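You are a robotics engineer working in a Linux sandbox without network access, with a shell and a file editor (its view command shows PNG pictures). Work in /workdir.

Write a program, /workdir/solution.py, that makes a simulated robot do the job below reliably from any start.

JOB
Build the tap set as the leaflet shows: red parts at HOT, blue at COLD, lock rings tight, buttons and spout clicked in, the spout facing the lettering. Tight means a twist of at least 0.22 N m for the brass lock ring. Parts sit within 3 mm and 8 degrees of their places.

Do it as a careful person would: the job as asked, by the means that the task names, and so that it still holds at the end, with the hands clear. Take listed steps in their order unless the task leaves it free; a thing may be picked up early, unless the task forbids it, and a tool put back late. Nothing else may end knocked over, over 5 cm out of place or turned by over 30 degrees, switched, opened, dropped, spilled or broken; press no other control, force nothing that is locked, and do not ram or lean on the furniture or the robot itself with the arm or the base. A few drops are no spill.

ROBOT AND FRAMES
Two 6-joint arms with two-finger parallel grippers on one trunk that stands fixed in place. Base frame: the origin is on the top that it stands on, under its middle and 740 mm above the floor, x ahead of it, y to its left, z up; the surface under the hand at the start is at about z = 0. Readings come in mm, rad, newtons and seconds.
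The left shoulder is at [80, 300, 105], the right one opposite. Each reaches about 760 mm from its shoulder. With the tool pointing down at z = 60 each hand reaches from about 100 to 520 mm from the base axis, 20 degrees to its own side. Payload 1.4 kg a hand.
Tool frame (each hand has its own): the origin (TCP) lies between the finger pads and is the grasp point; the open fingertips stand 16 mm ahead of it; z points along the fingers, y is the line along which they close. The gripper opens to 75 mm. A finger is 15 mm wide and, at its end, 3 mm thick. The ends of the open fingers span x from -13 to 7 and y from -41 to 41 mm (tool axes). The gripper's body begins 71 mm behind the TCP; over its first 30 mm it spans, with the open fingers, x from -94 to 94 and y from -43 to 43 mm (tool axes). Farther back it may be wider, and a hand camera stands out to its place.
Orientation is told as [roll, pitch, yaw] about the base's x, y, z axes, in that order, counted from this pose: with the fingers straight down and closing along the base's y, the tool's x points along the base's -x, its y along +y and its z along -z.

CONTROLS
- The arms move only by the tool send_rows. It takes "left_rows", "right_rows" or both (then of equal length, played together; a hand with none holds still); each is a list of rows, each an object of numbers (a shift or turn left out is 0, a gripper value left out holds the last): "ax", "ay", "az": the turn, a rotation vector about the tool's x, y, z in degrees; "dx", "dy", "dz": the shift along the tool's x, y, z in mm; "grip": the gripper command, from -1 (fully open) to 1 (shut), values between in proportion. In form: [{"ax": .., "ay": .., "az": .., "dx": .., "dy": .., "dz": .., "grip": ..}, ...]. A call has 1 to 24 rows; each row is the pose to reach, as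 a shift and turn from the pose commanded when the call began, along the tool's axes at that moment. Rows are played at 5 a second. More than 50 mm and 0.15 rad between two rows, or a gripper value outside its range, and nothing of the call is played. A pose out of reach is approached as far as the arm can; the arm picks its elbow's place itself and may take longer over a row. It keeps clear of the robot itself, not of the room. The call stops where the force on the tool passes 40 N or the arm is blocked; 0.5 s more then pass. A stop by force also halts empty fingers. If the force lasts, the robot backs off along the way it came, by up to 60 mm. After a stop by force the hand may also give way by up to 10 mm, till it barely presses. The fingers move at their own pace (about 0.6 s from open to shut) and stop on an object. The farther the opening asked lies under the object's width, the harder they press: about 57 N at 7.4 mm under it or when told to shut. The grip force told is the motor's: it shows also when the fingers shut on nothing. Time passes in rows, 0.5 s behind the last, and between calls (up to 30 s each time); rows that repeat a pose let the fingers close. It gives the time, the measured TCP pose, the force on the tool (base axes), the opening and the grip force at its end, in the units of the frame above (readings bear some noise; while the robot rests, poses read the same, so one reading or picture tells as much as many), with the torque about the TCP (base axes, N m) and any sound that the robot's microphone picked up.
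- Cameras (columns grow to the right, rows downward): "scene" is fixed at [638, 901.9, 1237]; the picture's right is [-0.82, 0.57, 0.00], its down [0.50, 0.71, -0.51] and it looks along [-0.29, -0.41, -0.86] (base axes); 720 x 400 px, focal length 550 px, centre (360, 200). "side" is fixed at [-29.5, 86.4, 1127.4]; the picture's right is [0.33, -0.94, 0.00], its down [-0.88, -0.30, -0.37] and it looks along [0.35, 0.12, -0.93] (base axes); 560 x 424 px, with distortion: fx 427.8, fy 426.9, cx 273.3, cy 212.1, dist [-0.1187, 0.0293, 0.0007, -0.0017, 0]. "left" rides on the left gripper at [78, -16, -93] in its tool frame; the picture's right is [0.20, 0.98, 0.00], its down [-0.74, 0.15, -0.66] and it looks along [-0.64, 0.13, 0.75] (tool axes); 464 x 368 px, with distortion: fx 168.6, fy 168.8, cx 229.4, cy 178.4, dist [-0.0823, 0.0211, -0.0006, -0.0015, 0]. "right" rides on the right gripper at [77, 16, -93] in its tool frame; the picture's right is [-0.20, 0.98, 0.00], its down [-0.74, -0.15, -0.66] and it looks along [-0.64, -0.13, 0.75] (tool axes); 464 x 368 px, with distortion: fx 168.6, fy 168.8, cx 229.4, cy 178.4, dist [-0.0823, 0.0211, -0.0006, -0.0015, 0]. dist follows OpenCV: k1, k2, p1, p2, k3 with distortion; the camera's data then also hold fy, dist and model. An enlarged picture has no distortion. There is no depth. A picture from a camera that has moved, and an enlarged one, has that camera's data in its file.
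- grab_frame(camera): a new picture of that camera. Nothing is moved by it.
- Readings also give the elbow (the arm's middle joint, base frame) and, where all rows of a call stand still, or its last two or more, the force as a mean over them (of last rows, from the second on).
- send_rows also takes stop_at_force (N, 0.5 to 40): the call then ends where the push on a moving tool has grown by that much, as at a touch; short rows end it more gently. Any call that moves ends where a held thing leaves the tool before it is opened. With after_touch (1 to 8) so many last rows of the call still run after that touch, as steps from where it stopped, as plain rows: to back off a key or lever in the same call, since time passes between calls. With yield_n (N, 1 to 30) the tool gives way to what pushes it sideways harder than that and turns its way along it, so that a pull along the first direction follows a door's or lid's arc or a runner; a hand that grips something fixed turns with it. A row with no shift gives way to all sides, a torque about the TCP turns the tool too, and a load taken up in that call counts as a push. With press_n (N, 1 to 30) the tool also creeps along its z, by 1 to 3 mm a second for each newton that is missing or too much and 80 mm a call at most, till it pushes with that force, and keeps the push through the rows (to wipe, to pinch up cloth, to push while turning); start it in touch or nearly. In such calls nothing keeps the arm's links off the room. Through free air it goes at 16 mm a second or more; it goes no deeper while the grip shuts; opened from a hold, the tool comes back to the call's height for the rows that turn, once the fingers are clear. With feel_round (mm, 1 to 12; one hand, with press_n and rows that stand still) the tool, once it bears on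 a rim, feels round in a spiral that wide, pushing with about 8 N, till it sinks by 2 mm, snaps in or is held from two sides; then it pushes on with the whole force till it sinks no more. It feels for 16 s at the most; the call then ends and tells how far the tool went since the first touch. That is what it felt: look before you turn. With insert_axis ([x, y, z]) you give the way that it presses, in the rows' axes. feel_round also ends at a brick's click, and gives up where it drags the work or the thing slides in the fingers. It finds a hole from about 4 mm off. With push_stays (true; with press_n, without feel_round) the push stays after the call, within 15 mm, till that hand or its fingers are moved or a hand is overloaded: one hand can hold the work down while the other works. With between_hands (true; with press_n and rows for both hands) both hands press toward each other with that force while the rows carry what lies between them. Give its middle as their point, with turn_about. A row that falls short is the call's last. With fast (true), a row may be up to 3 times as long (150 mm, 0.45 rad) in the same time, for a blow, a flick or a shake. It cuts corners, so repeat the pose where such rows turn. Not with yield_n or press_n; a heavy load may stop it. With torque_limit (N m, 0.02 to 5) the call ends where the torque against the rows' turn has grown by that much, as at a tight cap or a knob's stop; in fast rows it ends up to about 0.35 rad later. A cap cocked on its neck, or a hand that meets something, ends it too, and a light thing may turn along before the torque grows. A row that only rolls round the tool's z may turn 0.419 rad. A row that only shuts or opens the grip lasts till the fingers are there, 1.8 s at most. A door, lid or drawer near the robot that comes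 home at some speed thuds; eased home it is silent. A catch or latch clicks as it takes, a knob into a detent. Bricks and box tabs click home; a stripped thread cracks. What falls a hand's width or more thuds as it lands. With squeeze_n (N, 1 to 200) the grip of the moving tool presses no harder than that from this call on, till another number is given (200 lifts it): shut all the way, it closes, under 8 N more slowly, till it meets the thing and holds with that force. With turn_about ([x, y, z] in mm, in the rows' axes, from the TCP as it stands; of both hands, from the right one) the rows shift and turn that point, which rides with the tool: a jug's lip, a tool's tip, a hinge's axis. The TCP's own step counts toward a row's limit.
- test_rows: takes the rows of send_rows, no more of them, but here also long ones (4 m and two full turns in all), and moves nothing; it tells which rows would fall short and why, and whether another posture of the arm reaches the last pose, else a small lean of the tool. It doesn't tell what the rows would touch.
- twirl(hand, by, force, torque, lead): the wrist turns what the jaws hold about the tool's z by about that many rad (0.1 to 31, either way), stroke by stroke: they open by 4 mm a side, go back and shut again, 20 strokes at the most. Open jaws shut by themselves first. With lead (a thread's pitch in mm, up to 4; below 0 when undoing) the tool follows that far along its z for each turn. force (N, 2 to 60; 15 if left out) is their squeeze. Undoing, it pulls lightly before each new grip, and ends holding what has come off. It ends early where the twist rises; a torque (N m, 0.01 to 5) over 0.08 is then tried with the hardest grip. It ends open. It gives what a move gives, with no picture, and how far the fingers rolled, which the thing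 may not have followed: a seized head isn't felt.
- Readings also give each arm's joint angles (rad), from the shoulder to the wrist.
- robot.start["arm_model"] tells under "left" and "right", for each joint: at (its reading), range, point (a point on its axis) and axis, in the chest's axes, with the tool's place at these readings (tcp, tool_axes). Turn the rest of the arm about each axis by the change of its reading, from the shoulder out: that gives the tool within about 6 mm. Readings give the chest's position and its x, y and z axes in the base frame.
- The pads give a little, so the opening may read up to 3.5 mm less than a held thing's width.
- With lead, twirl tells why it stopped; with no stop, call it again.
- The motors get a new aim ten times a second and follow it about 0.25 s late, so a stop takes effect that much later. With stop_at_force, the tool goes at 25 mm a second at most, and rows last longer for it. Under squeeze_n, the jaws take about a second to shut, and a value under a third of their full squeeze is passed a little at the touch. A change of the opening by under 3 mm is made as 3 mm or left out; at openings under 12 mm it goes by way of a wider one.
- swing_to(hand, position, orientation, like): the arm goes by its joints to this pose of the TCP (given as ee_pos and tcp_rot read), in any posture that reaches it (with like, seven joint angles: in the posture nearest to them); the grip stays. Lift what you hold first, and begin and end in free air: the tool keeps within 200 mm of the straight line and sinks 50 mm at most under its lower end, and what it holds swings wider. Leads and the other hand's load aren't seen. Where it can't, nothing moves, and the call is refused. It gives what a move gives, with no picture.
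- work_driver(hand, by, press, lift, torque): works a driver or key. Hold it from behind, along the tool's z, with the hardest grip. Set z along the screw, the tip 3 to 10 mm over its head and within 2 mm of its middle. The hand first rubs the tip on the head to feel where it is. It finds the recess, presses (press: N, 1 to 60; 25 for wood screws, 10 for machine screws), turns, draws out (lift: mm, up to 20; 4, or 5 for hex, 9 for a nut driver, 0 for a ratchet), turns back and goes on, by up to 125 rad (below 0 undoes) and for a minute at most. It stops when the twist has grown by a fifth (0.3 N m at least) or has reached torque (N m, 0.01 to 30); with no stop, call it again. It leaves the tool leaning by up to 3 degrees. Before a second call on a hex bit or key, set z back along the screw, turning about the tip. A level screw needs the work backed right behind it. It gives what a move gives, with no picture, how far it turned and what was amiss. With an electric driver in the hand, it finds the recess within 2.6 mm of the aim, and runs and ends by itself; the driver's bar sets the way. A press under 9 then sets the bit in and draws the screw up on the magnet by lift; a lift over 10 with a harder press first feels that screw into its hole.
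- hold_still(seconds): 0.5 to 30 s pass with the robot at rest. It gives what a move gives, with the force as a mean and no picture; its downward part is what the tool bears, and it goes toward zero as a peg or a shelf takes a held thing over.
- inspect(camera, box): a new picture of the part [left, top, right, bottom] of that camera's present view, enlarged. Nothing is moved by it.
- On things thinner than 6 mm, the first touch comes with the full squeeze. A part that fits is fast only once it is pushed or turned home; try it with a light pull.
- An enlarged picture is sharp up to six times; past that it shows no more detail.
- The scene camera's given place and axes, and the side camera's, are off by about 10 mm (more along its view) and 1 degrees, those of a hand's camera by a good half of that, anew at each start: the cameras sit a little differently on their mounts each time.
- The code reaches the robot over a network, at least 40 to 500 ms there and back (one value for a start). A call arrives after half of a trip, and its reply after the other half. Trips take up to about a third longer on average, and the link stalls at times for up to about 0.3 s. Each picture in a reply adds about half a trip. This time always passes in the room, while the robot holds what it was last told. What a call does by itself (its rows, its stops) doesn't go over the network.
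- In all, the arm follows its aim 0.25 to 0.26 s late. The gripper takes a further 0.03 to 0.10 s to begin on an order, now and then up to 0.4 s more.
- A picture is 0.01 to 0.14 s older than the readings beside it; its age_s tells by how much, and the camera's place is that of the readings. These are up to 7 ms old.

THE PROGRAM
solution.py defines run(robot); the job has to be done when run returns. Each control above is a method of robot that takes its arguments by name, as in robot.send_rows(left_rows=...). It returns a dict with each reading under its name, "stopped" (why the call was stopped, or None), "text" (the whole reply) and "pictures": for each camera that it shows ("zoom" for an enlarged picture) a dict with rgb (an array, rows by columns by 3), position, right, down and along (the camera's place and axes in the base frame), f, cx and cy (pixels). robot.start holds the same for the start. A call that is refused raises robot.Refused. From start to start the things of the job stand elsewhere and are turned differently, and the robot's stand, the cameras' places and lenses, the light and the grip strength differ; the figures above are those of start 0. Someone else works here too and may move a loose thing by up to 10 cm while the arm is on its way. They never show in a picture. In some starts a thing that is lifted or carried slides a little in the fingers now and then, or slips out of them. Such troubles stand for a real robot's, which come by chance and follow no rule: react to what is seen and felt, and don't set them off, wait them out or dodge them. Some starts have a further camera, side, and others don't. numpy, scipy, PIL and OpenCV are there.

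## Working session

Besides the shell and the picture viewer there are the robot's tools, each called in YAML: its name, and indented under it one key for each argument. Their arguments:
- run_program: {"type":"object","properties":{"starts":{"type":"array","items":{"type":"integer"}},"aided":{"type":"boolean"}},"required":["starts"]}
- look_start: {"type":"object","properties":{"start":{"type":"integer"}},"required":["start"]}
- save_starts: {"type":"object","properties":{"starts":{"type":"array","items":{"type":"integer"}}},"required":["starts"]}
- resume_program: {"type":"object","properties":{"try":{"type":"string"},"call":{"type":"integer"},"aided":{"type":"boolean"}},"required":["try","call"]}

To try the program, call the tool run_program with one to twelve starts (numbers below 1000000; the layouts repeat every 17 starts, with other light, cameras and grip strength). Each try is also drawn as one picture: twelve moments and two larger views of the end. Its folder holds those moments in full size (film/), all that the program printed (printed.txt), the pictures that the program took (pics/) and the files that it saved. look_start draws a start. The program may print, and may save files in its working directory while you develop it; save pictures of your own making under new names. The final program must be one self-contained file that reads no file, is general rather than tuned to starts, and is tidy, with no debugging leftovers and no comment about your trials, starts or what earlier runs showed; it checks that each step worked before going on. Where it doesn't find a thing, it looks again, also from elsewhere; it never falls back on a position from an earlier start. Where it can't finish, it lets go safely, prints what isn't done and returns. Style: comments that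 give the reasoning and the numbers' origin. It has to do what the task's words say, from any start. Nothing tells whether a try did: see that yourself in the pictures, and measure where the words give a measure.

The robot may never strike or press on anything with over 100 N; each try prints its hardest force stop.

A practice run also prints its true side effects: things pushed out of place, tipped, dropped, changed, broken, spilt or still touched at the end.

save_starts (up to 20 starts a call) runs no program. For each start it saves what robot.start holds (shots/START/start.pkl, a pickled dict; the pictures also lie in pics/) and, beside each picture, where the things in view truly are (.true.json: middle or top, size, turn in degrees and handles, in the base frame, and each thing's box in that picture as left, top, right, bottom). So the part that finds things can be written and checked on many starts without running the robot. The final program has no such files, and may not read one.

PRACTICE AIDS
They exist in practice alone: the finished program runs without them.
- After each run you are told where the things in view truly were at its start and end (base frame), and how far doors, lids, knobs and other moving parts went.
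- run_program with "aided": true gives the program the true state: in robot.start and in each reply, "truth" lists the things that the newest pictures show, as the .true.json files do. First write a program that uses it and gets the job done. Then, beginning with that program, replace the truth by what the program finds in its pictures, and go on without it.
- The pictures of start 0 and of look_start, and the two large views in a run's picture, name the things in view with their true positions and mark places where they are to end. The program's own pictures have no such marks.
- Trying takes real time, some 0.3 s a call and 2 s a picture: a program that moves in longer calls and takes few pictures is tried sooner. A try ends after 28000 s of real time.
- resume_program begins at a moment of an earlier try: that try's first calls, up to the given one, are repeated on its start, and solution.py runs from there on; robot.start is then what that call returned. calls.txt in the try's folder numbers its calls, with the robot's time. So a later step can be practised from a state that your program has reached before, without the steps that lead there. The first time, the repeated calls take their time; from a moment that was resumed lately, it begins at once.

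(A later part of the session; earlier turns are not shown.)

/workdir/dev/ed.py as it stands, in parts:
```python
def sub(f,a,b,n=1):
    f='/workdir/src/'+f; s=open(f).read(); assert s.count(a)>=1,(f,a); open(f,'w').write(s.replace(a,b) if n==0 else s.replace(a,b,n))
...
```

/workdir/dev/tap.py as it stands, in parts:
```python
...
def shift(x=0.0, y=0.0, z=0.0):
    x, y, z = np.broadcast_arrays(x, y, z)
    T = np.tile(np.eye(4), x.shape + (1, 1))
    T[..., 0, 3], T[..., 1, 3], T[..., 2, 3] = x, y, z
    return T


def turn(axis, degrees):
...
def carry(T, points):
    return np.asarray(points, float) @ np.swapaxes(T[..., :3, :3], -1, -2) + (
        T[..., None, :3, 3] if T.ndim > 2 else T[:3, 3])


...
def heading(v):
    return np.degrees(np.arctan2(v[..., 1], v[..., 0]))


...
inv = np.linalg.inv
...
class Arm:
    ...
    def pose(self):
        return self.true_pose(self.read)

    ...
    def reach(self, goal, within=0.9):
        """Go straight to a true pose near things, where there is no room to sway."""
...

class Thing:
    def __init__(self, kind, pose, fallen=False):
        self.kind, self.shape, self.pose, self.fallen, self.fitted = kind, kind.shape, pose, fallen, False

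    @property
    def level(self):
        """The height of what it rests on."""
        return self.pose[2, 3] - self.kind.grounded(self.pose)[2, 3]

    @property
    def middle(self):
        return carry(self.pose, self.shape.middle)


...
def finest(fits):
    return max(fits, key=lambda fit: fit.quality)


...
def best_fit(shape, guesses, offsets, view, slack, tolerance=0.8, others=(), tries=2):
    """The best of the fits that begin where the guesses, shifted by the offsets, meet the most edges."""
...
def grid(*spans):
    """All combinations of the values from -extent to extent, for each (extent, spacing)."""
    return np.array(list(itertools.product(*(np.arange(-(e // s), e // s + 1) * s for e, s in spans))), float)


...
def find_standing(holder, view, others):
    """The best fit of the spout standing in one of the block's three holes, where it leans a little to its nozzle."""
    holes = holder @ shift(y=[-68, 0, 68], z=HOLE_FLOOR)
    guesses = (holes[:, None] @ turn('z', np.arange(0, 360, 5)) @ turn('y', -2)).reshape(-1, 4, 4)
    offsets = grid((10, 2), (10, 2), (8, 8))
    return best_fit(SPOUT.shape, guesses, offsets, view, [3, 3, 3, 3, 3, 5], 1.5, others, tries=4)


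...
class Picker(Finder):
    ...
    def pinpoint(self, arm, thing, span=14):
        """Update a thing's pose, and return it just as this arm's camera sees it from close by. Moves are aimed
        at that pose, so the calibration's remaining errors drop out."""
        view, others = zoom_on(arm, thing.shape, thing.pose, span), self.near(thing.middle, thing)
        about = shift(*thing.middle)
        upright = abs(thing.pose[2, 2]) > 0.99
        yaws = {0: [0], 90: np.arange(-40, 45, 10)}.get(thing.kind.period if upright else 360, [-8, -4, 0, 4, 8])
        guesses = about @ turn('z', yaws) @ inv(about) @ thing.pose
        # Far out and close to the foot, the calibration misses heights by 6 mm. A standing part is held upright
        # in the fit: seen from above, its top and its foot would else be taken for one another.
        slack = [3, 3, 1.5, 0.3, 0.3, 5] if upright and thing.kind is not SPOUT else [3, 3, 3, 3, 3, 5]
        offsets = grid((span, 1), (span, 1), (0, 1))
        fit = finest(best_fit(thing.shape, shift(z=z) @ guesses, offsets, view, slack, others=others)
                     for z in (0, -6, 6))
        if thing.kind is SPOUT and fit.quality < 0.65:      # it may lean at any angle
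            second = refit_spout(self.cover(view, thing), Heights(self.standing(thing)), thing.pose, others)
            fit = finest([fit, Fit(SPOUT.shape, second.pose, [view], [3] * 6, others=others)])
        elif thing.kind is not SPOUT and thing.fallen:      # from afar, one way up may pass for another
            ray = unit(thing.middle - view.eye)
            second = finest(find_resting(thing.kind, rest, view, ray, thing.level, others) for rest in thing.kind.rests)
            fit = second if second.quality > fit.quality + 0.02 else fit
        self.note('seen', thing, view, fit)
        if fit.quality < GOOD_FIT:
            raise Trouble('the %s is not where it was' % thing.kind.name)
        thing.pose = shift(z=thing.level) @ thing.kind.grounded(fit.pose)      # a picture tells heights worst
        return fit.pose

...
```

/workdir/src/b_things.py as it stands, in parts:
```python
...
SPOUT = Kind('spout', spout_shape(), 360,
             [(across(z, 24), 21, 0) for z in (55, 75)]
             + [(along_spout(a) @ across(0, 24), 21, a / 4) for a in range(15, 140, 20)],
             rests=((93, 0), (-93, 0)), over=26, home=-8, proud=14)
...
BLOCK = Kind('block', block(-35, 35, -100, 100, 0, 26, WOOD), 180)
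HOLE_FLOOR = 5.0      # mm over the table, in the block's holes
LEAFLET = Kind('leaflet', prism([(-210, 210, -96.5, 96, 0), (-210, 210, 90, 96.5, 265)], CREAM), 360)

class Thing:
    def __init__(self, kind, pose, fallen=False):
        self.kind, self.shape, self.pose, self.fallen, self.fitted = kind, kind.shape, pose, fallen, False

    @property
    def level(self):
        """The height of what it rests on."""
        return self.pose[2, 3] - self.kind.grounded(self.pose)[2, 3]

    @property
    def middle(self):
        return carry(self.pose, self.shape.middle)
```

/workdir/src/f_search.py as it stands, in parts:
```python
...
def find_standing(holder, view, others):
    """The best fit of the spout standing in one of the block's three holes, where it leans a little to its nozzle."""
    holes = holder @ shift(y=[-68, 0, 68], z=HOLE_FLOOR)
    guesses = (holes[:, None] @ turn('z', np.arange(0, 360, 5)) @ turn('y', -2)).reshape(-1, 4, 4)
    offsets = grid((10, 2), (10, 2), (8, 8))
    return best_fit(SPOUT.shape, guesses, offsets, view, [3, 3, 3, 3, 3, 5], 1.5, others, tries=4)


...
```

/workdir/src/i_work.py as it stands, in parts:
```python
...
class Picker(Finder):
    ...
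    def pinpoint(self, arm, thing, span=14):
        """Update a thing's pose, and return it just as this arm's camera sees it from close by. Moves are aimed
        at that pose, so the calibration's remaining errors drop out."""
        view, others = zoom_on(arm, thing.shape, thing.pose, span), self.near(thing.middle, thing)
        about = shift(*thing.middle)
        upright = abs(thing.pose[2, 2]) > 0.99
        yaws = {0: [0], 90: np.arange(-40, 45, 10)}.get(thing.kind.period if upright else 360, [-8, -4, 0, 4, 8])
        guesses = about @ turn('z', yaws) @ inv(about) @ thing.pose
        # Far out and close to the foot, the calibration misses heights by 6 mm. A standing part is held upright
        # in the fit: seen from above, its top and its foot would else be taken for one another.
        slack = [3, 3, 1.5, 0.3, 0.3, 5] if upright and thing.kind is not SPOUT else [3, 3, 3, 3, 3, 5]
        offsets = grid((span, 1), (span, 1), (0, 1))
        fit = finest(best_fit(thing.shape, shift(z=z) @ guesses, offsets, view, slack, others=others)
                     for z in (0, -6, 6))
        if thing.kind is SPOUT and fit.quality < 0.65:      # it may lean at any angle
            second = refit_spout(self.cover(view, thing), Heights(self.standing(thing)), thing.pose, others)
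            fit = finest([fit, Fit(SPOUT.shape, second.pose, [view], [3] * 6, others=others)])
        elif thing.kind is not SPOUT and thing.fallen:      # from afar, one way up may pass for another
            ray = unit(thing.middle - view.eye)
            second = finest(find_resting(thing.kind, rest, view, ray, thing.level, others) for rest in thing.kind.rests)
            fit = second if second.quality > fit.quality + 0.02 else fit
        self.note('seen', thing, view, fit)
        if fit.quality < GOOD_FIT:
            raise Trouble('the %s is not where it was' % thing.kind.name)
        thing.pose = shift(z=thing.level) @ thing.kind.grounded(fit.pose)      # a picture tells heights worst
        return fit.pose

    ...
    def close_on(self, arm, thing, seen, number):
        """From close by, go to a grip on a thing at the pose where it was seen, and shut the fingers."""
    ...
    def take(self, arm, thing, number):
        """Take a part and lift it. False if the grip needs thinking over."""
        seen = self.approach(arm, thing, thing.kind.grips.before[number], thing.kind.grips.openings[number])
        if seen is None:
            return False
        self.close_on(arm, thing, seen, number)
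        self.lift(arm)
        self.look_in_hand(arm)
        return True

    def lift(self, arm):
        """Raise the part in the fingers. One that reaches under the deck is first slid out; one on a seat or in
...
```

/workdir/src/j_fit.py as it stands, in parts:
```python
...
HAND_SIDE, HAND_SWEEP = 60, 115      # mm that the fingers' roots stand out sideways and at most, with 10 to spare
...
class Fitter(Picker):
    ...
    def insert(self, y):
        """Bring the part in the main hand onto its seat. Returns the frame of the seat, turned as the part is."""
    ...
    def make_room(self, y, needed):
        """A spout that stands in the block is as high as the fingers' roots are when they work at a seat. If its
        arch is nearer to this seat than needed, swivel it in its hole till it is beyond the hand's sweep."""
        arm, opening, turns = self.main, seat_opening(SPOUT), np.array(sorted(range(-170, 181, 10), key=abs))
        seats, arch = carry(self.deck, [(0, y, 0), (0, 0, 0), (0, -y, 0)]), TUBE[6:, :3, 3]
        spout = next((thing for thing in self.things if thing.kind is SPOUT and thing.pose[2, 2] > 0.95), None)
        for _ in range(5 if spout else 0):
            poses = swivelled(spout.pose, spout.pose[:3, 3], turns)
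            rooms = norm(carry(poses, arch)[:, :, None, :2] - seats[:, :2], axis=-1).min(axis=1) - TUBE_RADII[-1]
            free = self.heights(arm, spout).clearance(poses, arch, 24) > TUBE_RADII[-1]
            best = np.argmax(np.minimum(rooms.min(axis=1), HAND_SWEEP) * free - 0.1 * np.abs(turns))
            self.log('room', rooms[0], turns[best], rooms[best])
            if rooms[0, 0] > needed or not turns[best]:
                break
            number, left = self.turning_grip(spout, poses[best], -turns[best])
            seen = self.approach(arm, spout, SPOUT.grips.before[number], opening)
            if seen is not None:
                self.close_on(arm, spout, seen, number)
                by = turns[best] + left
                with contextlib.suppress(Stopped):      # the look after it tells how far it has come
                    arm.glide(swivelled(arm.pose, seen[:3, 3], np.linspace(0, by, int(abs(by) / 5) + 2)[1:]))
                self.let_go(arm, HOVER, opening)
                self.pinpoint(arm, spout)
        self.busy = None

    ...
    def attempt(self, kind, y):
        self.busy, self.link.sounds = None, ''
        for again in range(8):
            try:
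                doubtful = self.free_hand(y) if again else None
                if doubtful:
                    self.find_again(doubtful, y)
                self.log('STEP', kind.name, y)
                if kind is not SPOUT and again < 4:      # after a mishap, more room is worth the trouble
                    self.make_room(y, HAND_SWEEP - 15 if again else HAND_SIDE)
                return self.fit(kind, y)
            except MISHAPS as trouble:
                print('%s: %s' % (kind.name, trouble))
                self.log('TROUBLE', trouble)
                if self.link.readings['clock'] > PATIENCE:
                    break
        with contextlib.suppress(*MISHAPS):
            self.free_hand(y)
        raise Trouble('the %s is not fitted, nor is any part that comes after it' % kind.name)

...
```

View /workdir/view/a.png

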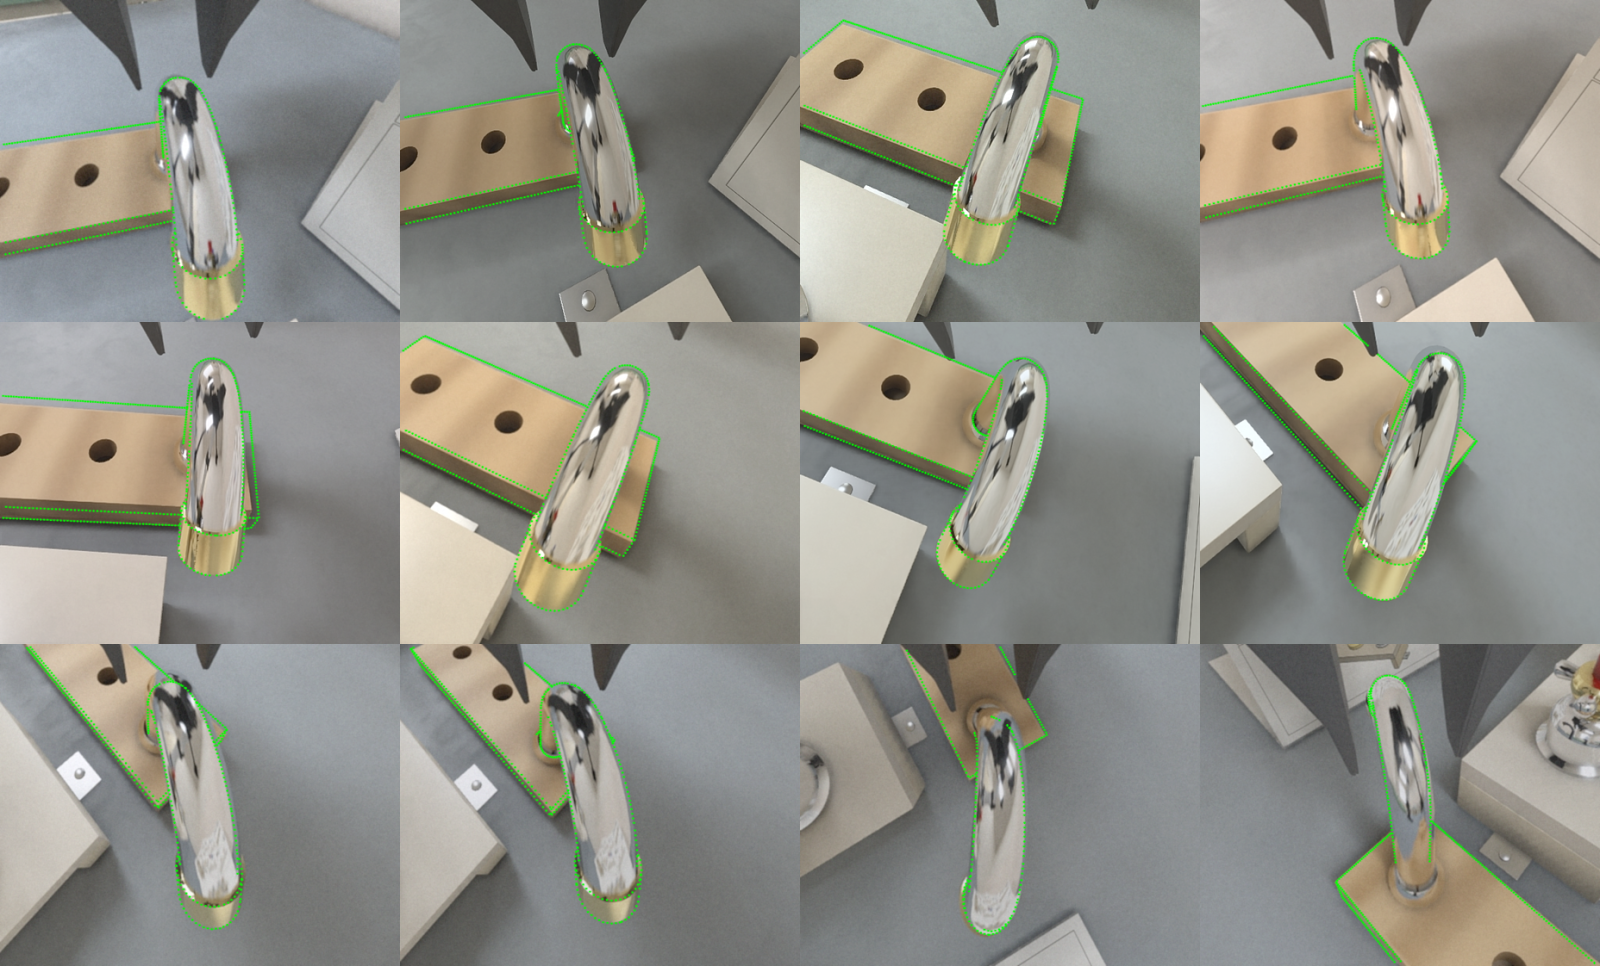

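```bash
cd /workdir && python3 - <<'EOF'
import sys; sys.path.insert(0,'dev')
from ed import *
sub('b_things.py',"""HOLE_FLOOR = 5.0      # mm over the table, in the block's holes
""","""HOLE_FLOOR, HOLE_LEAN = 5.0, 3.0      # in the block's holes: mm over the table; degrees that the spout leans to its nozzle
""")
sub('b_things.py',"""    @property
    def middle(self):
        return carry(self.pose, self.shape.middle)""","""    @property
    def middle(self):
        return carry(self.pose, self.shape.middle)

    @property
    def in_block(self):
        return self.kind is SPOUT and self.pose[2, 2] > 0.99 and self.level < 2 * HOLE_FLOOR""")
sub('f_search.py',"""    \"\"\"The best fit of the spout standing in one of the block's three holes, where it leans a little to its nozzle.\"\"\"""","""    \"\"\"The best fit of the spout standing in one of the block's three holes.\"\"\"""")
sub('f_search.py',"turn('y', -2)).reshape","turn('y', -HOLE_LEAN)).reshape")
sub('f_search.py',"view, [3, 3, 3, 3, 3, 5], 1.5, others, tries=4)","view, [3, 3, 3, 0.1, 0.1, 5], 1.5, others, tries=4)")
sub('i_work.py',"""        # Far out and close to the foot, the calibration misses heights by 6 mm. A standing part is held upright
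        # in the fit: seen from above, its top and its foot would else be taken for one another.
        slack = [3, 3, 1.5, 0.3, 0.3, 5] if upright and thing.kind is not SPOUT else [3, 3, 3, 3, 3, 5]
        offsets = grid((span, 1), (span, 1), (0, 1))
        fit = finest(best_fit(thing.shape, shift(z=z) @ guesses, offsets, view, slack, others=others)
                     for z in (0, -6, 6))
        if thing.kind is SPOUT and fit.quality < 0.65:      # it may lean at any angle
""","""        # Far out and close to the foot, the calibration misses heights by 6 mm. A standing part is held to its
        # tilt in the fit: seen from above, its top and its foot would else be taken for one another.
        tilt = 0.1 if thing.in_block else 0.3 if upright and thing.kind is not SPOUT else 3
        slack, offsets = [3, 3, 1.5 if tilt < 1 else 3, tilt, tilt, 5], grid((span, 1), (span, 1), (0, 1))
        fit = finest(best_fit(thing.shape, shift(z=z) @ guesses, offsets, view, slack, others=others)
                     for z in (0, -6, 6))
        if thing.kind is SPOUT and not thing.in_block and fit.quality < 0.65:      # it may lean at any angle
""")
sub('i_work.py',"""        self.close_on(arm, thing, seen, number)
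        self.lift(arm)
""","""        self.close_on(arm, thing, seen, number)
        if thing.in_block:      # lifted as it leans, it could jam in its hole and take the block along
            pivot = arm.pose @ arm.held @ shift(z=10)
            arm.reach(pivot @ turn('y', HOLE_LEAN) @ inv(pivot) @ arm.pose)
        self.lift(arm)
""")
sub('j_fit.py',"""        spout = next((thing for thing in self.things if thing.kind is SPOUT and thing.pose[2, 2] > 0.95), None)
""","""        spout = next((thing for thing in self.things if thing.in_block), None)
""")
sub('j_fit.py',"""                if kind is not SPOUT and again < 4:      # after a mishap, more room is worth the trouble
                    self.make_room(y, HAND_SWEEP - 15 if again else HAND_SIDE)
""","""                if kind is not SPOUT and again < 5:      # after two mishaps, more room is worth the trouble
                    self.make_room(y, HAND_SIDE if again < 2 else HAND_SWEEP - 15)
""")
EOF
grep -n "def let_go" -A8 src/i_work.py; python3 dev/build.py && cp dev/full.py solution.py
```

```text
123:    def let_go(self, arm, back, opening=0.0):
124-        """Open the fingers with no strain left in the arm, and draw them back."""
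125-        arm.glide([arm.pose])
126-        if arm.load:
127-            arm.load.pose, arm.load = arm.pose @ arm.held, None
128-        arm.set_grip(max(opening_for(arm.opening), opening))
129-        arm.glide(line(arm.pose, backed(arm, arm.pose, back), 9.0))
130-
131-    def set_down(self, arm, pose):
```

```bash
cd /workdir && python3 - <<'EOF'
import sys; sys.path.insert(0,'dev')
from ed import *
sub('i_work.py',"""        at that pose, so the calibration's remaining errors drop out.\"\"\"
""","""        at that pose, so the calibration's remaining errors drop out.\"\"\"
        if thing.in_block:
            thing.pose = in_hole(thing.pose[:2, 3], heading(thing.pose[:3, 0]))
""")
sub('b_things.py',"""class Thing:
""","""def in_hole(place, yaw):
    \"\"\"The pose of the spout in a hole of the block, where it leans to its nozzle.\"\"\"
    return shift(*place[:2], HOLE_FLOOR) @ turn('z', yaw) @ turn('y', -HOLE_LEAN)


class Thing:
""")
sub('b_things.py',"""HOLE_FLOOR, HOLE_LEAN = 5.0, 3.0      # in the block's holes: mm over the table; degrees that the spout leans to its nozzle
""","""HOLE_FLOOR, HOLE_LEAN = 5.0, 3.0      # the block's holes: mm over the table, degrees of play for the spout
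""")
sub('f_search.py',"""    holes = holder @ shift(y=[-68, 0, 68], z=HOLE_FLOOR)
    guesses = (holes[:, None] @ turn('z', np.arange(0, 360, 5)) @ turn('y', -HOLE_LEAN)).reshape(-1, 4, 4)
""","""    holes = carry(holder, grid((0, 1), (68, 68), (0, 1)))
    guesses = np.concatenate([in_hole(hole, np.arange(0, 360, 5)) for hole in holes])
""")
EOF
python3 dev/build.py && cp dev/full.py solution.py && python3 -c "
import sys; sys.path.insert(0,'dev')
from tap import *
print(grid((0,1),(68,68),(0,1)), in_hole(np.array([1.,2,3]),np.arange(0,20,10)).shape)"; grep -n "def accept" -A14 src/h_find.py | grep seen_resting
```

```text
[[  0. -68.   0.]
 [  0.   0.   0.]
 [  0.  68.   0.]] (2, 4, 4)
264-                self.things.append(Thing(kind, kind.seen_resting(fit.pose, view.eye, level), fallen))
```

run_program:
  starts: [2072,2089,2106,2123,2028,2032]
  aided: true

```text
start 2072: the program ran to its end; ended at 1387 s after 832 calls; force stops 0; side effects: none; picture: runs/062_start2072/film.png
truly, at the start (base frame, mm): red valve middle [218.0, 205.0, 38.0], turned 20.0 degrees; silver bell cover middle [217.0, -433.0, 19.0], turned 169.0 degrees; gold cross handle middle [87.0, -626.0, 11.0], turned -61.0 degrees; blue valve middle [9.0, -122.0, 38.0], turned 21.0 degrees; silver bell cover middle [244.0, -559.0, 19.0], turned 166.0 degrees; gold cross handle middle [322.0, -260.0, 11.0], turned -133.0 degrees; gold spout collar middle [378.0, 91.0, 7.0], turned 115.0 degrees; brass lock ring middle [-19.0, 207.0, 8.0], turned 46.0 degrees; red button middle [122.0, -127.0, 6.0], turned 16.0 degrees; brass lock ring middle [162.0, 180.0, 8.0], turned 62.0 degrees; blue button middle [159.0, -238.0, 6.0], turned 140.0 degrees; silver spout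 middle [262.0, -9.0, 72.0], turned -2.0 degrees; tap set leaflet middle [517.0, -198.0, 133.0], turned -95.0 degrees; valve block middle [199.0, 33.0, 13.0], turned -92.0 degrees
truly, at the end (base frame, mm): red valve middle [239.0, -100.0, 86.0], turned 90.0 degrees; silver bell cover middle [239.0, -100.0, 75.0], turned -99.0 degrees; gold cross handle middle [239.0, -300.0, 105.0], turned 0.0 degrees; blue valve middle [238.0, -300.0, 86.0], turned 0.0 degrees; silver bell cover middle [238.0, -300.0, 75.0], turned -146.0 degrees; gold cross handle middle [239.0, -100.0, 105.0], turned 90.0 degrees; gold spout collar middle [378.0, 91.0, 7.0], turned 115.0 degrees; brass lock ring middle [239.0, -300.0, 69.0], turned -142.0 degrees; red button middle [239.0, -100.0, 122.0], turned -16.0 degrees; brass lock ring middle [239.0, -100.0, 69.0], turned 5.0 degrees; blue button middle [172.0, -295.0, 6.0], turned 145.0 degrees; silver spout middle [297.0, 9.0, 71.0], turned 56.0 degrees; valve block middle [199.0, 33.0, 13.0], turned -92.0 degrees
blue button: the left arm cannot get there
blue button: the blue button is not where it was
blue button: neither hand can take the blue button where it lies
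blue button: neither hand can take the blue button where it lies
blue button: neither hand can take the blue button where it lies
blue button: neither hand can take the blue button where it lies
blue button: neither hand can take the blue button where it lies
blue button: neither hand can take the blue button where it lies
Not done: the blue button is not fitted, nor is any part that comes after it.

start 2089: the program ran to its end; ended at 1545 s after 939 calls; force stops 0; side effects: none; picture: runs/062_start2089/film.png
truly, at the start (base frame, mm): red valve middle [218.0, 205.0, 38.0], turned 20.0 degrees; silver bell cover middle [217.0, -433.0, 19.0], turned 169.0 degrees; blue valve middle [9.0, -122.0, 38.0], turned 21.0 degrees; silver bell cover middle [244.0, -559.0, 19.0], turned 166.0 degrees; gold cross handle middle [322.0, -260.0, 11.0], turned -133.0 degrees; gold spout collar middle [378.0, 91.0, 7.0], turned 115.0 degrees; brass lock ring middle [-19.0, 207.0, 8.0], turned 46.0 degrees; red button middle [122.0, -127.0, 6.0], turned 16.0 degrees; brass lock ring middle [162.0, 180.0, 8.0], turned 62.0 degrees; blue button middle [159.0, -238.0, 6.0], turned 140.0 degrees; silver spout middle [262.0, -9.0, 72.0], turned -2.0 degrees; tap set leaflet middle [517.0, -198.0, 133.0], turned -95.0 degrees; valve block middle [199.0, 33.0, 13.0], turned -92.0 degrees
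truly, at the end (base frame, mm): red valve middle [239.0, -100.0, 86.0], turned -180.0 degrees; silver bell cover middle [238.0, -100.0, 75.0], turned -99.0 degrees; gold cross handle middle [238.0, -300.0, 105.0], turned 0.0 degrees; blue valve middle [238.0, -300.0, 86.0], turned 1.0 degrees; silver bell cover middle [239.0, -300.0, 75.0], turned -137.0 degrees; gold cross handle middle [239.0, -101.0, 105.0], turned 91.0 degrees; gold spout collar middle [239.0, -199.0, 63.0], turned -22.0 degrees; brass lock ring middle [239.0, -300.0, 69.0], turned -171.0 degrees; red button middle [239.0, -100.0, 122.0], turned -6.0 degrees; brass lock ring middle [239.0, -100.0, 69.0], turned 8.0 degrees; blue button middle [238.0, -300.0, 122.0], turned 20.0 degrees; silver spout middle [202.0, -200.0, 116.0], turned -90.0 degrees; valve block middle [198.0, 33.0, 13.0], turned -92.0 degrees
lock ring: the fingers met something on their way
The tap set is built.

start 2106: the program ran to its end; ended at 1401 s after 898 calls; force stops 1, the hardest at 40 N; side effects: none; picture: runs/062_start2106/film.png
truly, at the start (base frame, mm): red valve middle [218.0, 205.0, 38.0], turned 20.0 degrees; silver bell cover middle [217.0, -433.0, 19.0], turned 169.0 degrees; gold cross handle middle [87.0, -626.0, 11.0], turned -61.0 degrees; blue valve middle [9.0, -122.0, 38.0], turned 21.0 degrees; silver bell cover middle [244.0, -559.0, 19.0], turned 166.0 degrees; gold cross handle middle [322.0, -260.0, 11.0], turned -133.0 degrees; gold spout collar middle [378.0, 91.0, 7.0], turned 115.0 degrees; brass lock ring middle [-19.0, 207.0, 8.0], turned 46.0 degrees; red button middle [122.0, -127.0, 6.0], turned 16.0 degrees; brass lock ring middle [162.0, 180.0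, 8.0], turned 62.0 degrees; blue button middle [159.0, -238.0, 6.0], turned 140.0 degrees; silver spout middle [262.0, -9.0, 72.0], turned -2.0 degrees; tap set leaflet middle [517.0, -198.0, 133.0], turned -95.0 degrees; valve block middle [199.0, 33.0, 13.0], turned -92.0 degrees
truly, at the end (base frame, mm): red valve middle [239.0, -100.0, 86.0], turned 90.0 degrees; silver bell cover middle [239.0, -100.0, 75.0], turned -100.0 degrees; gold cross handle middle [239.0, -300.0, 105.0], turned 0.0 degrees; blue valve middle [239.0, -301.0, 86.0], turned 0.0 degrees; silver bell cover middle [239.0, -300.0, 75.0], turned -137.0 degrees; gold cross handle middle [239.0, -100.0, 105.0], turned -90.0 degrees; gold spout collar middle [240.0, -200.0, 63.0], turned -144.0 degrees; red button middle [239.0, -100.0, 122.0], turned 1.0 degrees; brass lock ring middle [239.0, -100.0, 69.0], turned 4.0 degrees; blue button middle [239.0, -301.0, 122.0], turned 141.0 degrees; silver spout middle [202.0, -200.0, 116.0], turned -90.0 degrees; valve block middle [198.0, 33.0, 13.0], turned -93.0 degrees
cross handle: the right arm stopped: stopped in row 4 (right hand): the force on the tool passed its limit at 40 N (the readings are from after the stop); the commanded pose is now the measured one
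collar: the right arm stopped: stopped in row 6 (right hand): the held thing left the tool; the commanded pose is now the measured one
The tap set is built.

start 2123: the program ran to its end; ended at 1318 s after 876 calls; force stops 0; side effects: none; picture: runs/062_start2123/film.png
truly, at the start (base frame, mm): red valve middle [218.0, 205.0, 38.0], turned 20.0 degrees; silver bell cover middle [217.0, -433.0, 19.0], turned 169.0 degrees; gold cross handle middle [87.0, -626.0, 11.0], turned -61.0 degrees; blue valve middle [9.0, -122.0, 38.0], turned 21.0 degrees; silver bell cover middle [244.0, -559.0, 19.0], turned 166.0 degrees; gold cross handle middle [322.0, -260.0, 11.0], turned -133.0 degrees; gold spout collar middle [378.0, 91.0, 7.0], turned 115.0 degrees; brass lock ring middle [-19.0, 207.0, 8.0], turned 46.0 degrees; red button middle [122.0, -127.0, 6.0], turned 16.0 degrees; brass lock ring middle [162.0, 180.0, 8.0], turned 62.0 degrees; blue button middle [159.0, -238.0, 6.0], turned 140.0 degrees; silver spout middle [262.0, -9.0, 72.0], turned -2.0 degrees; tap set leaflet middle [517.0, -198.0, 133.0], turned -95.0 degrees; valve block middle [199.0, 33.0, 13.0], turned -92.0 degrees
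truly, at the end (base frame, mm): red valve middle [239.0, -100.0, 86.0], turned 0.0 degrees; silver bell cover middle [239.0, -101.0, 75.0], turned -98.0 degrees; gold cross handle middle [239.0, -301.0, 105.0], turned 0.0 degrees; blue valve middle [239.0, -300.0, 86.0], turned 0.0 degrees; silver bell cover middle [239.0, -301.0, 75.0], turned -147.0 degrees; gold cross handle middle [239.0, -101.0, 105.0], turned 180.0 degrees; gold spout collar middle [240.0, -200.0, 63.0], turned -153.0 degrees; brass lock ring middle [239.0, -300.0, 69.0], turned 160.0 degrees; red button middle [239.0, -100.0, 122.0], turned -28.0 degrees; brass lock ring middle [239.0, -100.0, 69.0], turned 3.0 degrees; blue button middle [239.0, -300.0, 122.0], turned -104.0 degrees; silver spout middle [202.0, -201.0, 116.0], turned -89.0 degrees; valve block middle [199.0, 34.0, 13.0], turned -92.0 degrees
The tap set is built.

start 2028: the program ran to its end; ended at 1355 s after 852 calls; force stops 0; side effects: none; picture: runs/062_start2028/film.png
truly, at the start (base frame, mm): red valve middle [218.0, -254.0, 38.0], turned 57.0 degrees; silver bell cover middle [461.0, -582.0, 19.0], turned -175.0 degrees; gold cross handle middle [427.0, -686.0, 11.0], turned 18.0 degrees; blue valve middle [272.0, -299.0, 38.0], turned 105.0 degrees; silver bell cover middle [295.0, -681.0, 19.0], turned 1.0 degrees; gold cross handle middle [119.0, -426.0, 11.0], turned 139.0 degrees; gold spout collar middle [491.0, 47.0, 7.0], turned 152.0 degrees; brass lock ring middle [121.0, 89.0, 8.0], turned 89.0 degrees; red button middle [209.0, -193.0, 6.0], turned -142.0 degrees; brass lock ring middle [292.0, 103.0, 8.0], turned -18.0 degrees; blue button middle [266.0, -226.0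, 6.0], turned -48.0 degrees; silver spout middle [361.0, -78.0, 72.0], turned -10.0 degrees; tap set leaflet middle [609.0, -268.0, 133.0], turned -69.0 degrees; valve block middle [304.0, -27.0, 13.0], turned -100.0 degrees
truly, at the end (base frame, mm): red valve middle [339.0, -200.0, 86.0], turned 0.0 degrees; silver bell cover middle [339.0, -200.0, 75.0], turned -111.0 degrees; gold cross handle middle [339.0, -400.0, 105.0], turned -90.0 degrees; blue valve middle [339.0, -400.0, 86.0], turned 90.0 degrees; silver bell cover middle [339.0, -400.0, 75.0], turned 37.0 degrees; gold cross handle middle [339.0, -200.0, 105.0], turned 97.0 degrees; gold spout collar middle [339.0, -301.0, 63.0], turned 141.0 degrees; brass lock ring middle [339.0, -400.0, 69.0], turned -39.0 degrees; red button middle [339.0, -200.0, 122.0], turned 109.0 degrees; brass lock ring middle [339.0, -200.0, 69.0], turned 15.0 degrees; blue button middle [339.0, -400.0, 122.0], turned -69.0 degrees; silver spout middle [302.0, -300.0, 116.0], turned -90.0 degrees; valve block middle [304.0, -28.0, 13.0], turned -100.0 degrees
bell cover: the bell cover is not where it was
cross handle: the right arm stopped: stopped in row 6 (right hand): the held thing left the tool; the commanded pose is now the measured one
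The tap set is built.

start 2032: the program ran to its end; ended at 1270 s after 758 calls; force stops 0; side effects: none; picture: runs/062_start2032/film.png
truly, at the start (base frame, mm): red valve middle [261.0, -187.0, 38.0], turned 1.0 degrees; silver bell cover middle [449.0, -361.0, 19.0], turned -124.0 degrees; blue valve middle [102.0, -189.0, 38.0], turned 64.0 degrees; silver bell cover middle [257.0, -371.0, 19.0], turned 154.0 degrees; gold cross handle middle [315.0, -525.0, 11.0], turned -31.0 degrees; gold spout collar middle [155.0, 18.0, 7.0], turned 132.0 degrees; brass lock ring middle [168.0, 145.0, 8.0], turned 111.0 degrees; red button middle [174.0, -146.0, 6.0], turned -51.0 degrees; brass lock ring middle [356.0, 196.0, 8.0], turned 148.0 degrees; blue button middle [176.0, -287.0, 6.0], turned 173.0 degrees; silver spout middle [403.0, -6.0, 72.0], turned 2.0 degrees; tap set leaflet middle [639.0, -134.0, 133.0], turned -101.0 degrees; valve block middle [337.0, 31.0, 13.0], turned -88.0 degrees
truly, at the end (base frame, mm): red valve middle [339.0, -100.0, 86.0], turned 0.0 degrees; silver bell cover middle [338.0, -300.0, 75.0], turned 156.0 degrees; gold cross handle middle [338.0, -300.0, 105.0], turned 180.0 degrees; blue valve middle [338.0, -300.0, 86.0], turned 179.0 degrees; silver bell cover middle [338.0, -100.0, 75.0], turned 154.0 degrees; gold cross handle middle [339.0, -101.0, 105.0], turned 0.0 degrees; gold spout collar middle [339.0, -199.0, 63.0], turned 75.0 degrees; red button middle [339.0, -100.0, 122.0], turned -60.0 degrees; brass lock ring middle [339.0, -100.0, 69.0], turned 97.0 degrees; blue button middle [338.0, -300.0, 122.0], turned -60.0 degrees; silver spout middle [302.0, -200.0, 116.0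], turned -90.0 degrees; valve block middle [337.0, 31.0, 13.0], turned -89.0 degrees
cross handle: the cross handle is not where it was
The tap set is built.
```

```bash
cd /workdir && awk '/STEP blue button/{f=1} f' runs/062_start2072/log.txt | cut -c1-260 | head -50; echo; awk '/STEP cross handle/{f=1} f' runs/062_start2028/log.txt | grep -v -E "spare|try " | cut -c1-200 | head -90
```

```text
1074 STEP blue button -100.00
1074 room [287.46 194.89 110.63] 10 [301.83 209.29 117.92]
1074 costs 273.65 279.74 inf
1074 grip right blue button [ 159.08 -238.4     6.32] lean 22.34 opening 26
1090 spare 1.65
1090 REFUSED route 14 right hand would fall short: row 14 (row 14: the arm would meet the robot's body; short by 8.0 mm and 0.0 rad; no clear posture reaches the last pose from here; it does with the tool turned by [-0.244, 0.052, -0.07] rad about the base axe
1090 costs 353.65 360.46 inf
1090 grip right blue button [ 159.08 -238.4     6.32] lean 22.34 opening 26
1106 spare 1.65
1106 REFUSED route 14 right hand would fall short: row 14 (row 14: the arm would meet the robot's body; short by 8.0 mm and 0.0 rad; no clear posture reaches the last pose from here; it does with the tool turned by [-0.244, 0.052, -0.07] rad about the base axe
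1106 costs 433.65 385.15 inf
1106 grip right blue button [ 159.08 -238.4     6.32] lean 22.34 opening 26
1122 spare 1.65
1122 REFUSED route 15 right hand would fall short: row 15 (row 15: the arm would meet the robot's body; short by 9.0 mm and 0.0 rad; no clear posture reaches the last pose from here; it does with the tool turned by [-0.244, 0.052, -0.07] rad about the base axe
1122 costs 513.65 379.22 440.26
1122 move to [ 371.13 -205.99    0.  ] 0.00
1122 grip left blue button [ 159.08 -238.4     6.32] lean 44.88 opening 26
1138 spare 3.07
1151 #141 seen blue button 0.76 [-1.14 -0.35  0.76 -0.06 -0.07 -1.62]
1158 >> send_rows {'left hand out of reach, approached as far as the arm can': "row 5 (row 5: the arm would meet the robot's body; short by 5.0 mm and 0.0 rad)"}
1159 >> send_rows {'left hand out of reach, approached as far as the arm can': "row 1 (row 1: the arm would meet the robot's body; short by 4.0 mm and 0.0 rad)"}
1160 TROUBLE the left arm cannot get there
1177 #142 scan right [  78. -124.  296.] cpu 175
1177 #143 seed right [  78. -124.  296.] cpu 175
1177 #144 try blue button 0.64 1.00 1.00 [ 160. -238.    0.]
1177 FOUND blue button [ 159.96 -238.51    6.28]
1177 STEP blue button -100.00
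1177 room [287.46 194.89 110.63] 10 [301.83 209.29 117.92]
1177 costs 534.56 482.94 inf
1177 move to [233.43 107.66   0.  ] 0.00
1177 grip left blue button [ 159.96 -238.51    6.28] lean 44.81 opening 26
1195 spare 0.00
1206 MOVED blue button [ 159. -238.    6.] -> [ 172. -295.    6.] yaw 140.0 145.0 tilt 0 since 1200
1207 #145 seen blue button 0.09 [ -11.18  -22.86   16.32 -164.37    0.69   -2.3 ]
1207 TROUBLE the blue button is not where it was
1225 #146 scan right [  42. -155.  280.] cpu 193
1225 #147 seed right [  42. -155.  280.] cpu 193
1225 #148 seed right [  42. -155.  280.] cpu 193
1225 #149 seed right [  42. -155.  280.] cpu 193
1225 #150 seed right [  42. -155.  280.] cpu 193
1225 #151 seed right [  42. -155.  280.] cpu 193
1230 #152 scan right [  56. -110.  270.] cpu 194
1230 #153 seed right [  56. -110.  270.] cpu 195
1230 #154 try blue button 0.68 1.00 1.00 [ 173. -295.    0.]
1230 FOUND blue button [ 172.98 -295.4     6.26]
1230 STEP blue button -100.00
1230 room [287.46 194.89 110.63] 10 [301.83 209.29 117.92]
1230 costs inf inf inf
1230 TROUBLE neither hand can take the blue button where it lies
1258 #155 scan right [ 217. -380.  311.] cpu 210

 872 STEP cross handle 100.00
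 872 room [ 70.89 170.08 269.85] -50 [116.35 213.27 312.06]
 872 costs 63.38 inf inf
 872 grip right cross handle [ 119.1  -426.35   11.5 ] lean 22.81 opening 73.00
 874 >> send_rows {'head pan, tilt': [-0.197, 1.087]}
 878 >> send_rows {'head pan, tilt': [-0.197, 1.087]}
 878 #101 seen cross handle 0.69 [ 1.62  0.98  5.56 -0.34 -0.28  0.65]
 881 >> send_rows {'head pan, tilt': [-0.197, 1.087]}
 883 >> send_rows {'head pan, tilt': [-0.197, 1.087]}
 884 >> send_rows {'head pan, tilt': [-0.197, 1.087]}
 885 >> send_rows {'head pan, tilt': [-0.197, 1.087]}
 885 in [-0.44 -0.12 -0.09 -0.02 -0.17 -0.16]
 887 >> send_rows {'head pan, tilt': [-0.197, 1.087]}
 889 >> send_rows {'head pan, tilt': [-0.197, 1.087]}
 889 #102 held cross handle 0.65 [ 0.61 -0.12 -0.95 -0.45 -0.67 -0.64] [-5.91  0.61 18.26]
 895 >> send_rows {'head pan, tilt': [-0.197, 1.087]}
 898 >> send_rows {'head pan, tilt': [-0.197, 1.087]}
 900 >> send_rows {'head pan, tilt': [-0.197, 1.087]}
 900 #103 held cross handle 0.72 [-0.09  0.17  0.21  0.28  0.39  0.13] [-5.67  0.52 18.14]
 900 #104 seat seat 0.69 [ 0.43 -0.43  0.62 -0.06  0.09  0.03]
 904 >> send_rows {'head pan, tilt': [-0.197, 1.087]}
 905 >> send_rows {'head pan, tilt': [-0.197, 1.087]}
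 906 >> send_rows {'head pan, tilt': [-0.197, 1.087]}
 907 >> send_rows {'head pan, tilt': [-0.197, 1.087]}
 908 >> send_rows {'head pan, tilt': [-0.197, 1.087]}
 909 >> send_rows {'head pan, tilt': [-0.197, 1.087]}
 910 >> send_rows {'head pan, tilt': [-0.197, 1.087]}
 912 >> send_rows {'head pan, tilt': [-0.197, 1.087]}
 913 >> send_rows {'head pan, tilt': [-0.197, 1.087]}
 914 >> send_rows {'head pan, tilt': [-0.197, 1.087]}
 916 >> send_rows {'head pan, tilt': [-0.197, 1.087]}
 916 low [ 0.23  0.33 38.92  0.23 -0.24 -0.07] [-0.  0.]
 917 >> send_rows {'head pan, tilt': [-0.197, 1.087]}
 918 >> send_rows {'head pan, tilt': [-0.197, 1.087]}
 920 >> send_rows {'head pan, tilt': [-0.197, 1.087]}
 920 #105 seat seat 0.69 [ 0.51 -0.99  0.88  0.    0.01 -0.09]
 920 #106 on cross handle 0.69 [ 0.25  0.17  1.74 -1.17  0.73 -0.49]
 920 confirm [ 0.25  0.17  1.74 -1.17  0.73 -0.47]
 920 STEP cross handle -100.00
 920 room [269.85 170.08  70.89] -50 [312.06 213.27 116.35]
 920 costs 55.84 inf inf
 920 grip right cross handle [ 427.23 -686.07   11.55] lean 24.15 opening 73.00
 922 >> send_rows {'head pan, tilt': [-0.197, 1.087]}
 927 >> send_rows {'head pan, tilt': [-0.197, 1.087]}
 927 #107 seen cross handle 0.63 [-0.44  3.07 -5.11  0.68  0.07  0.18]
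 930 >> send_rows {'head pan, tilt': [-0.197, 1.087]}
 932 >> send_rows {'head pan, tilt': [-0.197, 1.087]}
 934 >> send_rows {'head pan, tilt': [-0.197, 1.087]}
 935 >> send_rows {'head pan, tilt': [-0.197, 1.087]}
 936 >> send_rows {'head pan, tilt': [-0.197, 1.087]}
 937 >> send_rows {'head pan, tilt': [-0.197, 1.087]}
 938 >> send_rows {'head pan, tilt': [-0.197, 1.087]}
 938 in [-0.42  0.28 -2.04  0.12  0.09  0.11]
 940 >> send_rows {'head pan, tilt': [-0.197, 1.087]}
 942 >> send_rows {'head pan, tilt': [-0.197, 1.087]}
 942 #108 held cross handle 0.63 [ 0.25 -0.48 -1.53  0.44  0.17  0.15] [ 6.46  0.25 20.97]
 947 >> send_rows {'stopped': 'stopped in row 6 (right hand): the held thing left the tool; the commanded pose is now the measured one', 'head pan, tilt': [-0.197, 1.087]}
 948 >> swing_to {'head pan, tilt': [-0.197, 1.087]}
 948 TROUBLE the right arm stopped: stopped in row 6 (right hand): the held thing left the tool; the commanded pose is now the measured one
 949 >> swing_to {'head pan, tilt': [-0.197, 1.087]}
 950 >> swing_to {'head pan, tilt': [-0.197, 1.087]}
 951 >> send_rows {'head pan, tilt': [-0.197, 1.087]}
 952 >> send_rows {'head pan, tilt': [-0.197, 1.087]}
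 954 >> send_rows {'head pan, tilt': [-0.197, 1.087]}
 958 >> send_rows {'head pan, tilt': [-0.197, 1.087]}
 958 #109 scan right [ 351. -397.  295.] cpu 82
 958 #110 seed right [ 351. -397.  295.] cpu 82
 958 FOUND cross handle [ 528.03 -549.13   11.35]
 958 STEP cross handle -100.00
 958 room [269.85 170.08  70.89] -50 [312.06 213.27 116.35]
 958 costs inf 539.13 inf
 958 move to [ 140.75 -565.74   59.24] 85.42
 958 grip right cross handle [ 528.03 -549.13   11.35] lean 30.27 opening 73.00
 963 >> send_rows {'head pan, tilt': [-0.197, 1.087]}
 969 >> send_rows {'head pan, tilt': [-0.197, 1.087]}
 969 #112 seen cross handle 0.72 [-1.36 -1.03  5.48  0.78 -0.03  0.03]
 973 >> send_rows {'head pan, tilt': [-0.197, 1.087]}
 975 >> send_rows {'head pan, tilt': [-0.197, 1.087]}
 977 >> send_rows {'head pan, tilt': [-0.197, 1.087]}
 978 >> send_rows {'head pan, tilt': [-0.197, 1.087]}
 979 >> send_rows {'head pan, tilt': [-0.197, 1.087]}
 980 >> send_rows {'head pan, tilt': [-0.197, 1.087]}
 981 >> send_rows {'head pan, tilt': [-0.197, 1.087]}
 981 in [ 0.94  1.33  0.65 -0.14  0.21  0.02]
 983 >> send_rows {'head pan, tilt': [-0.197, 1.087]}
 985 >> send_rows {'head pan, tilt': [-0.197, 1.087]}
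 985 #113 held cross handle 0.70 [ 1.14 -0.29  0.75  0.14 -0.37 -0.09] [-5.29  0.29 -3.87]
 992 >> send_rows {'head pan, tilt': [-0.197, 1.087]}
 996 >> send_rows {'head pan, tilt': [-0.197, 1.087]}
 996 #114 held cross handle 0.67 [ 0.27  0.01  0.1   0.1   0.07 -0.28] [-5.47  0.28 -3.65]
```

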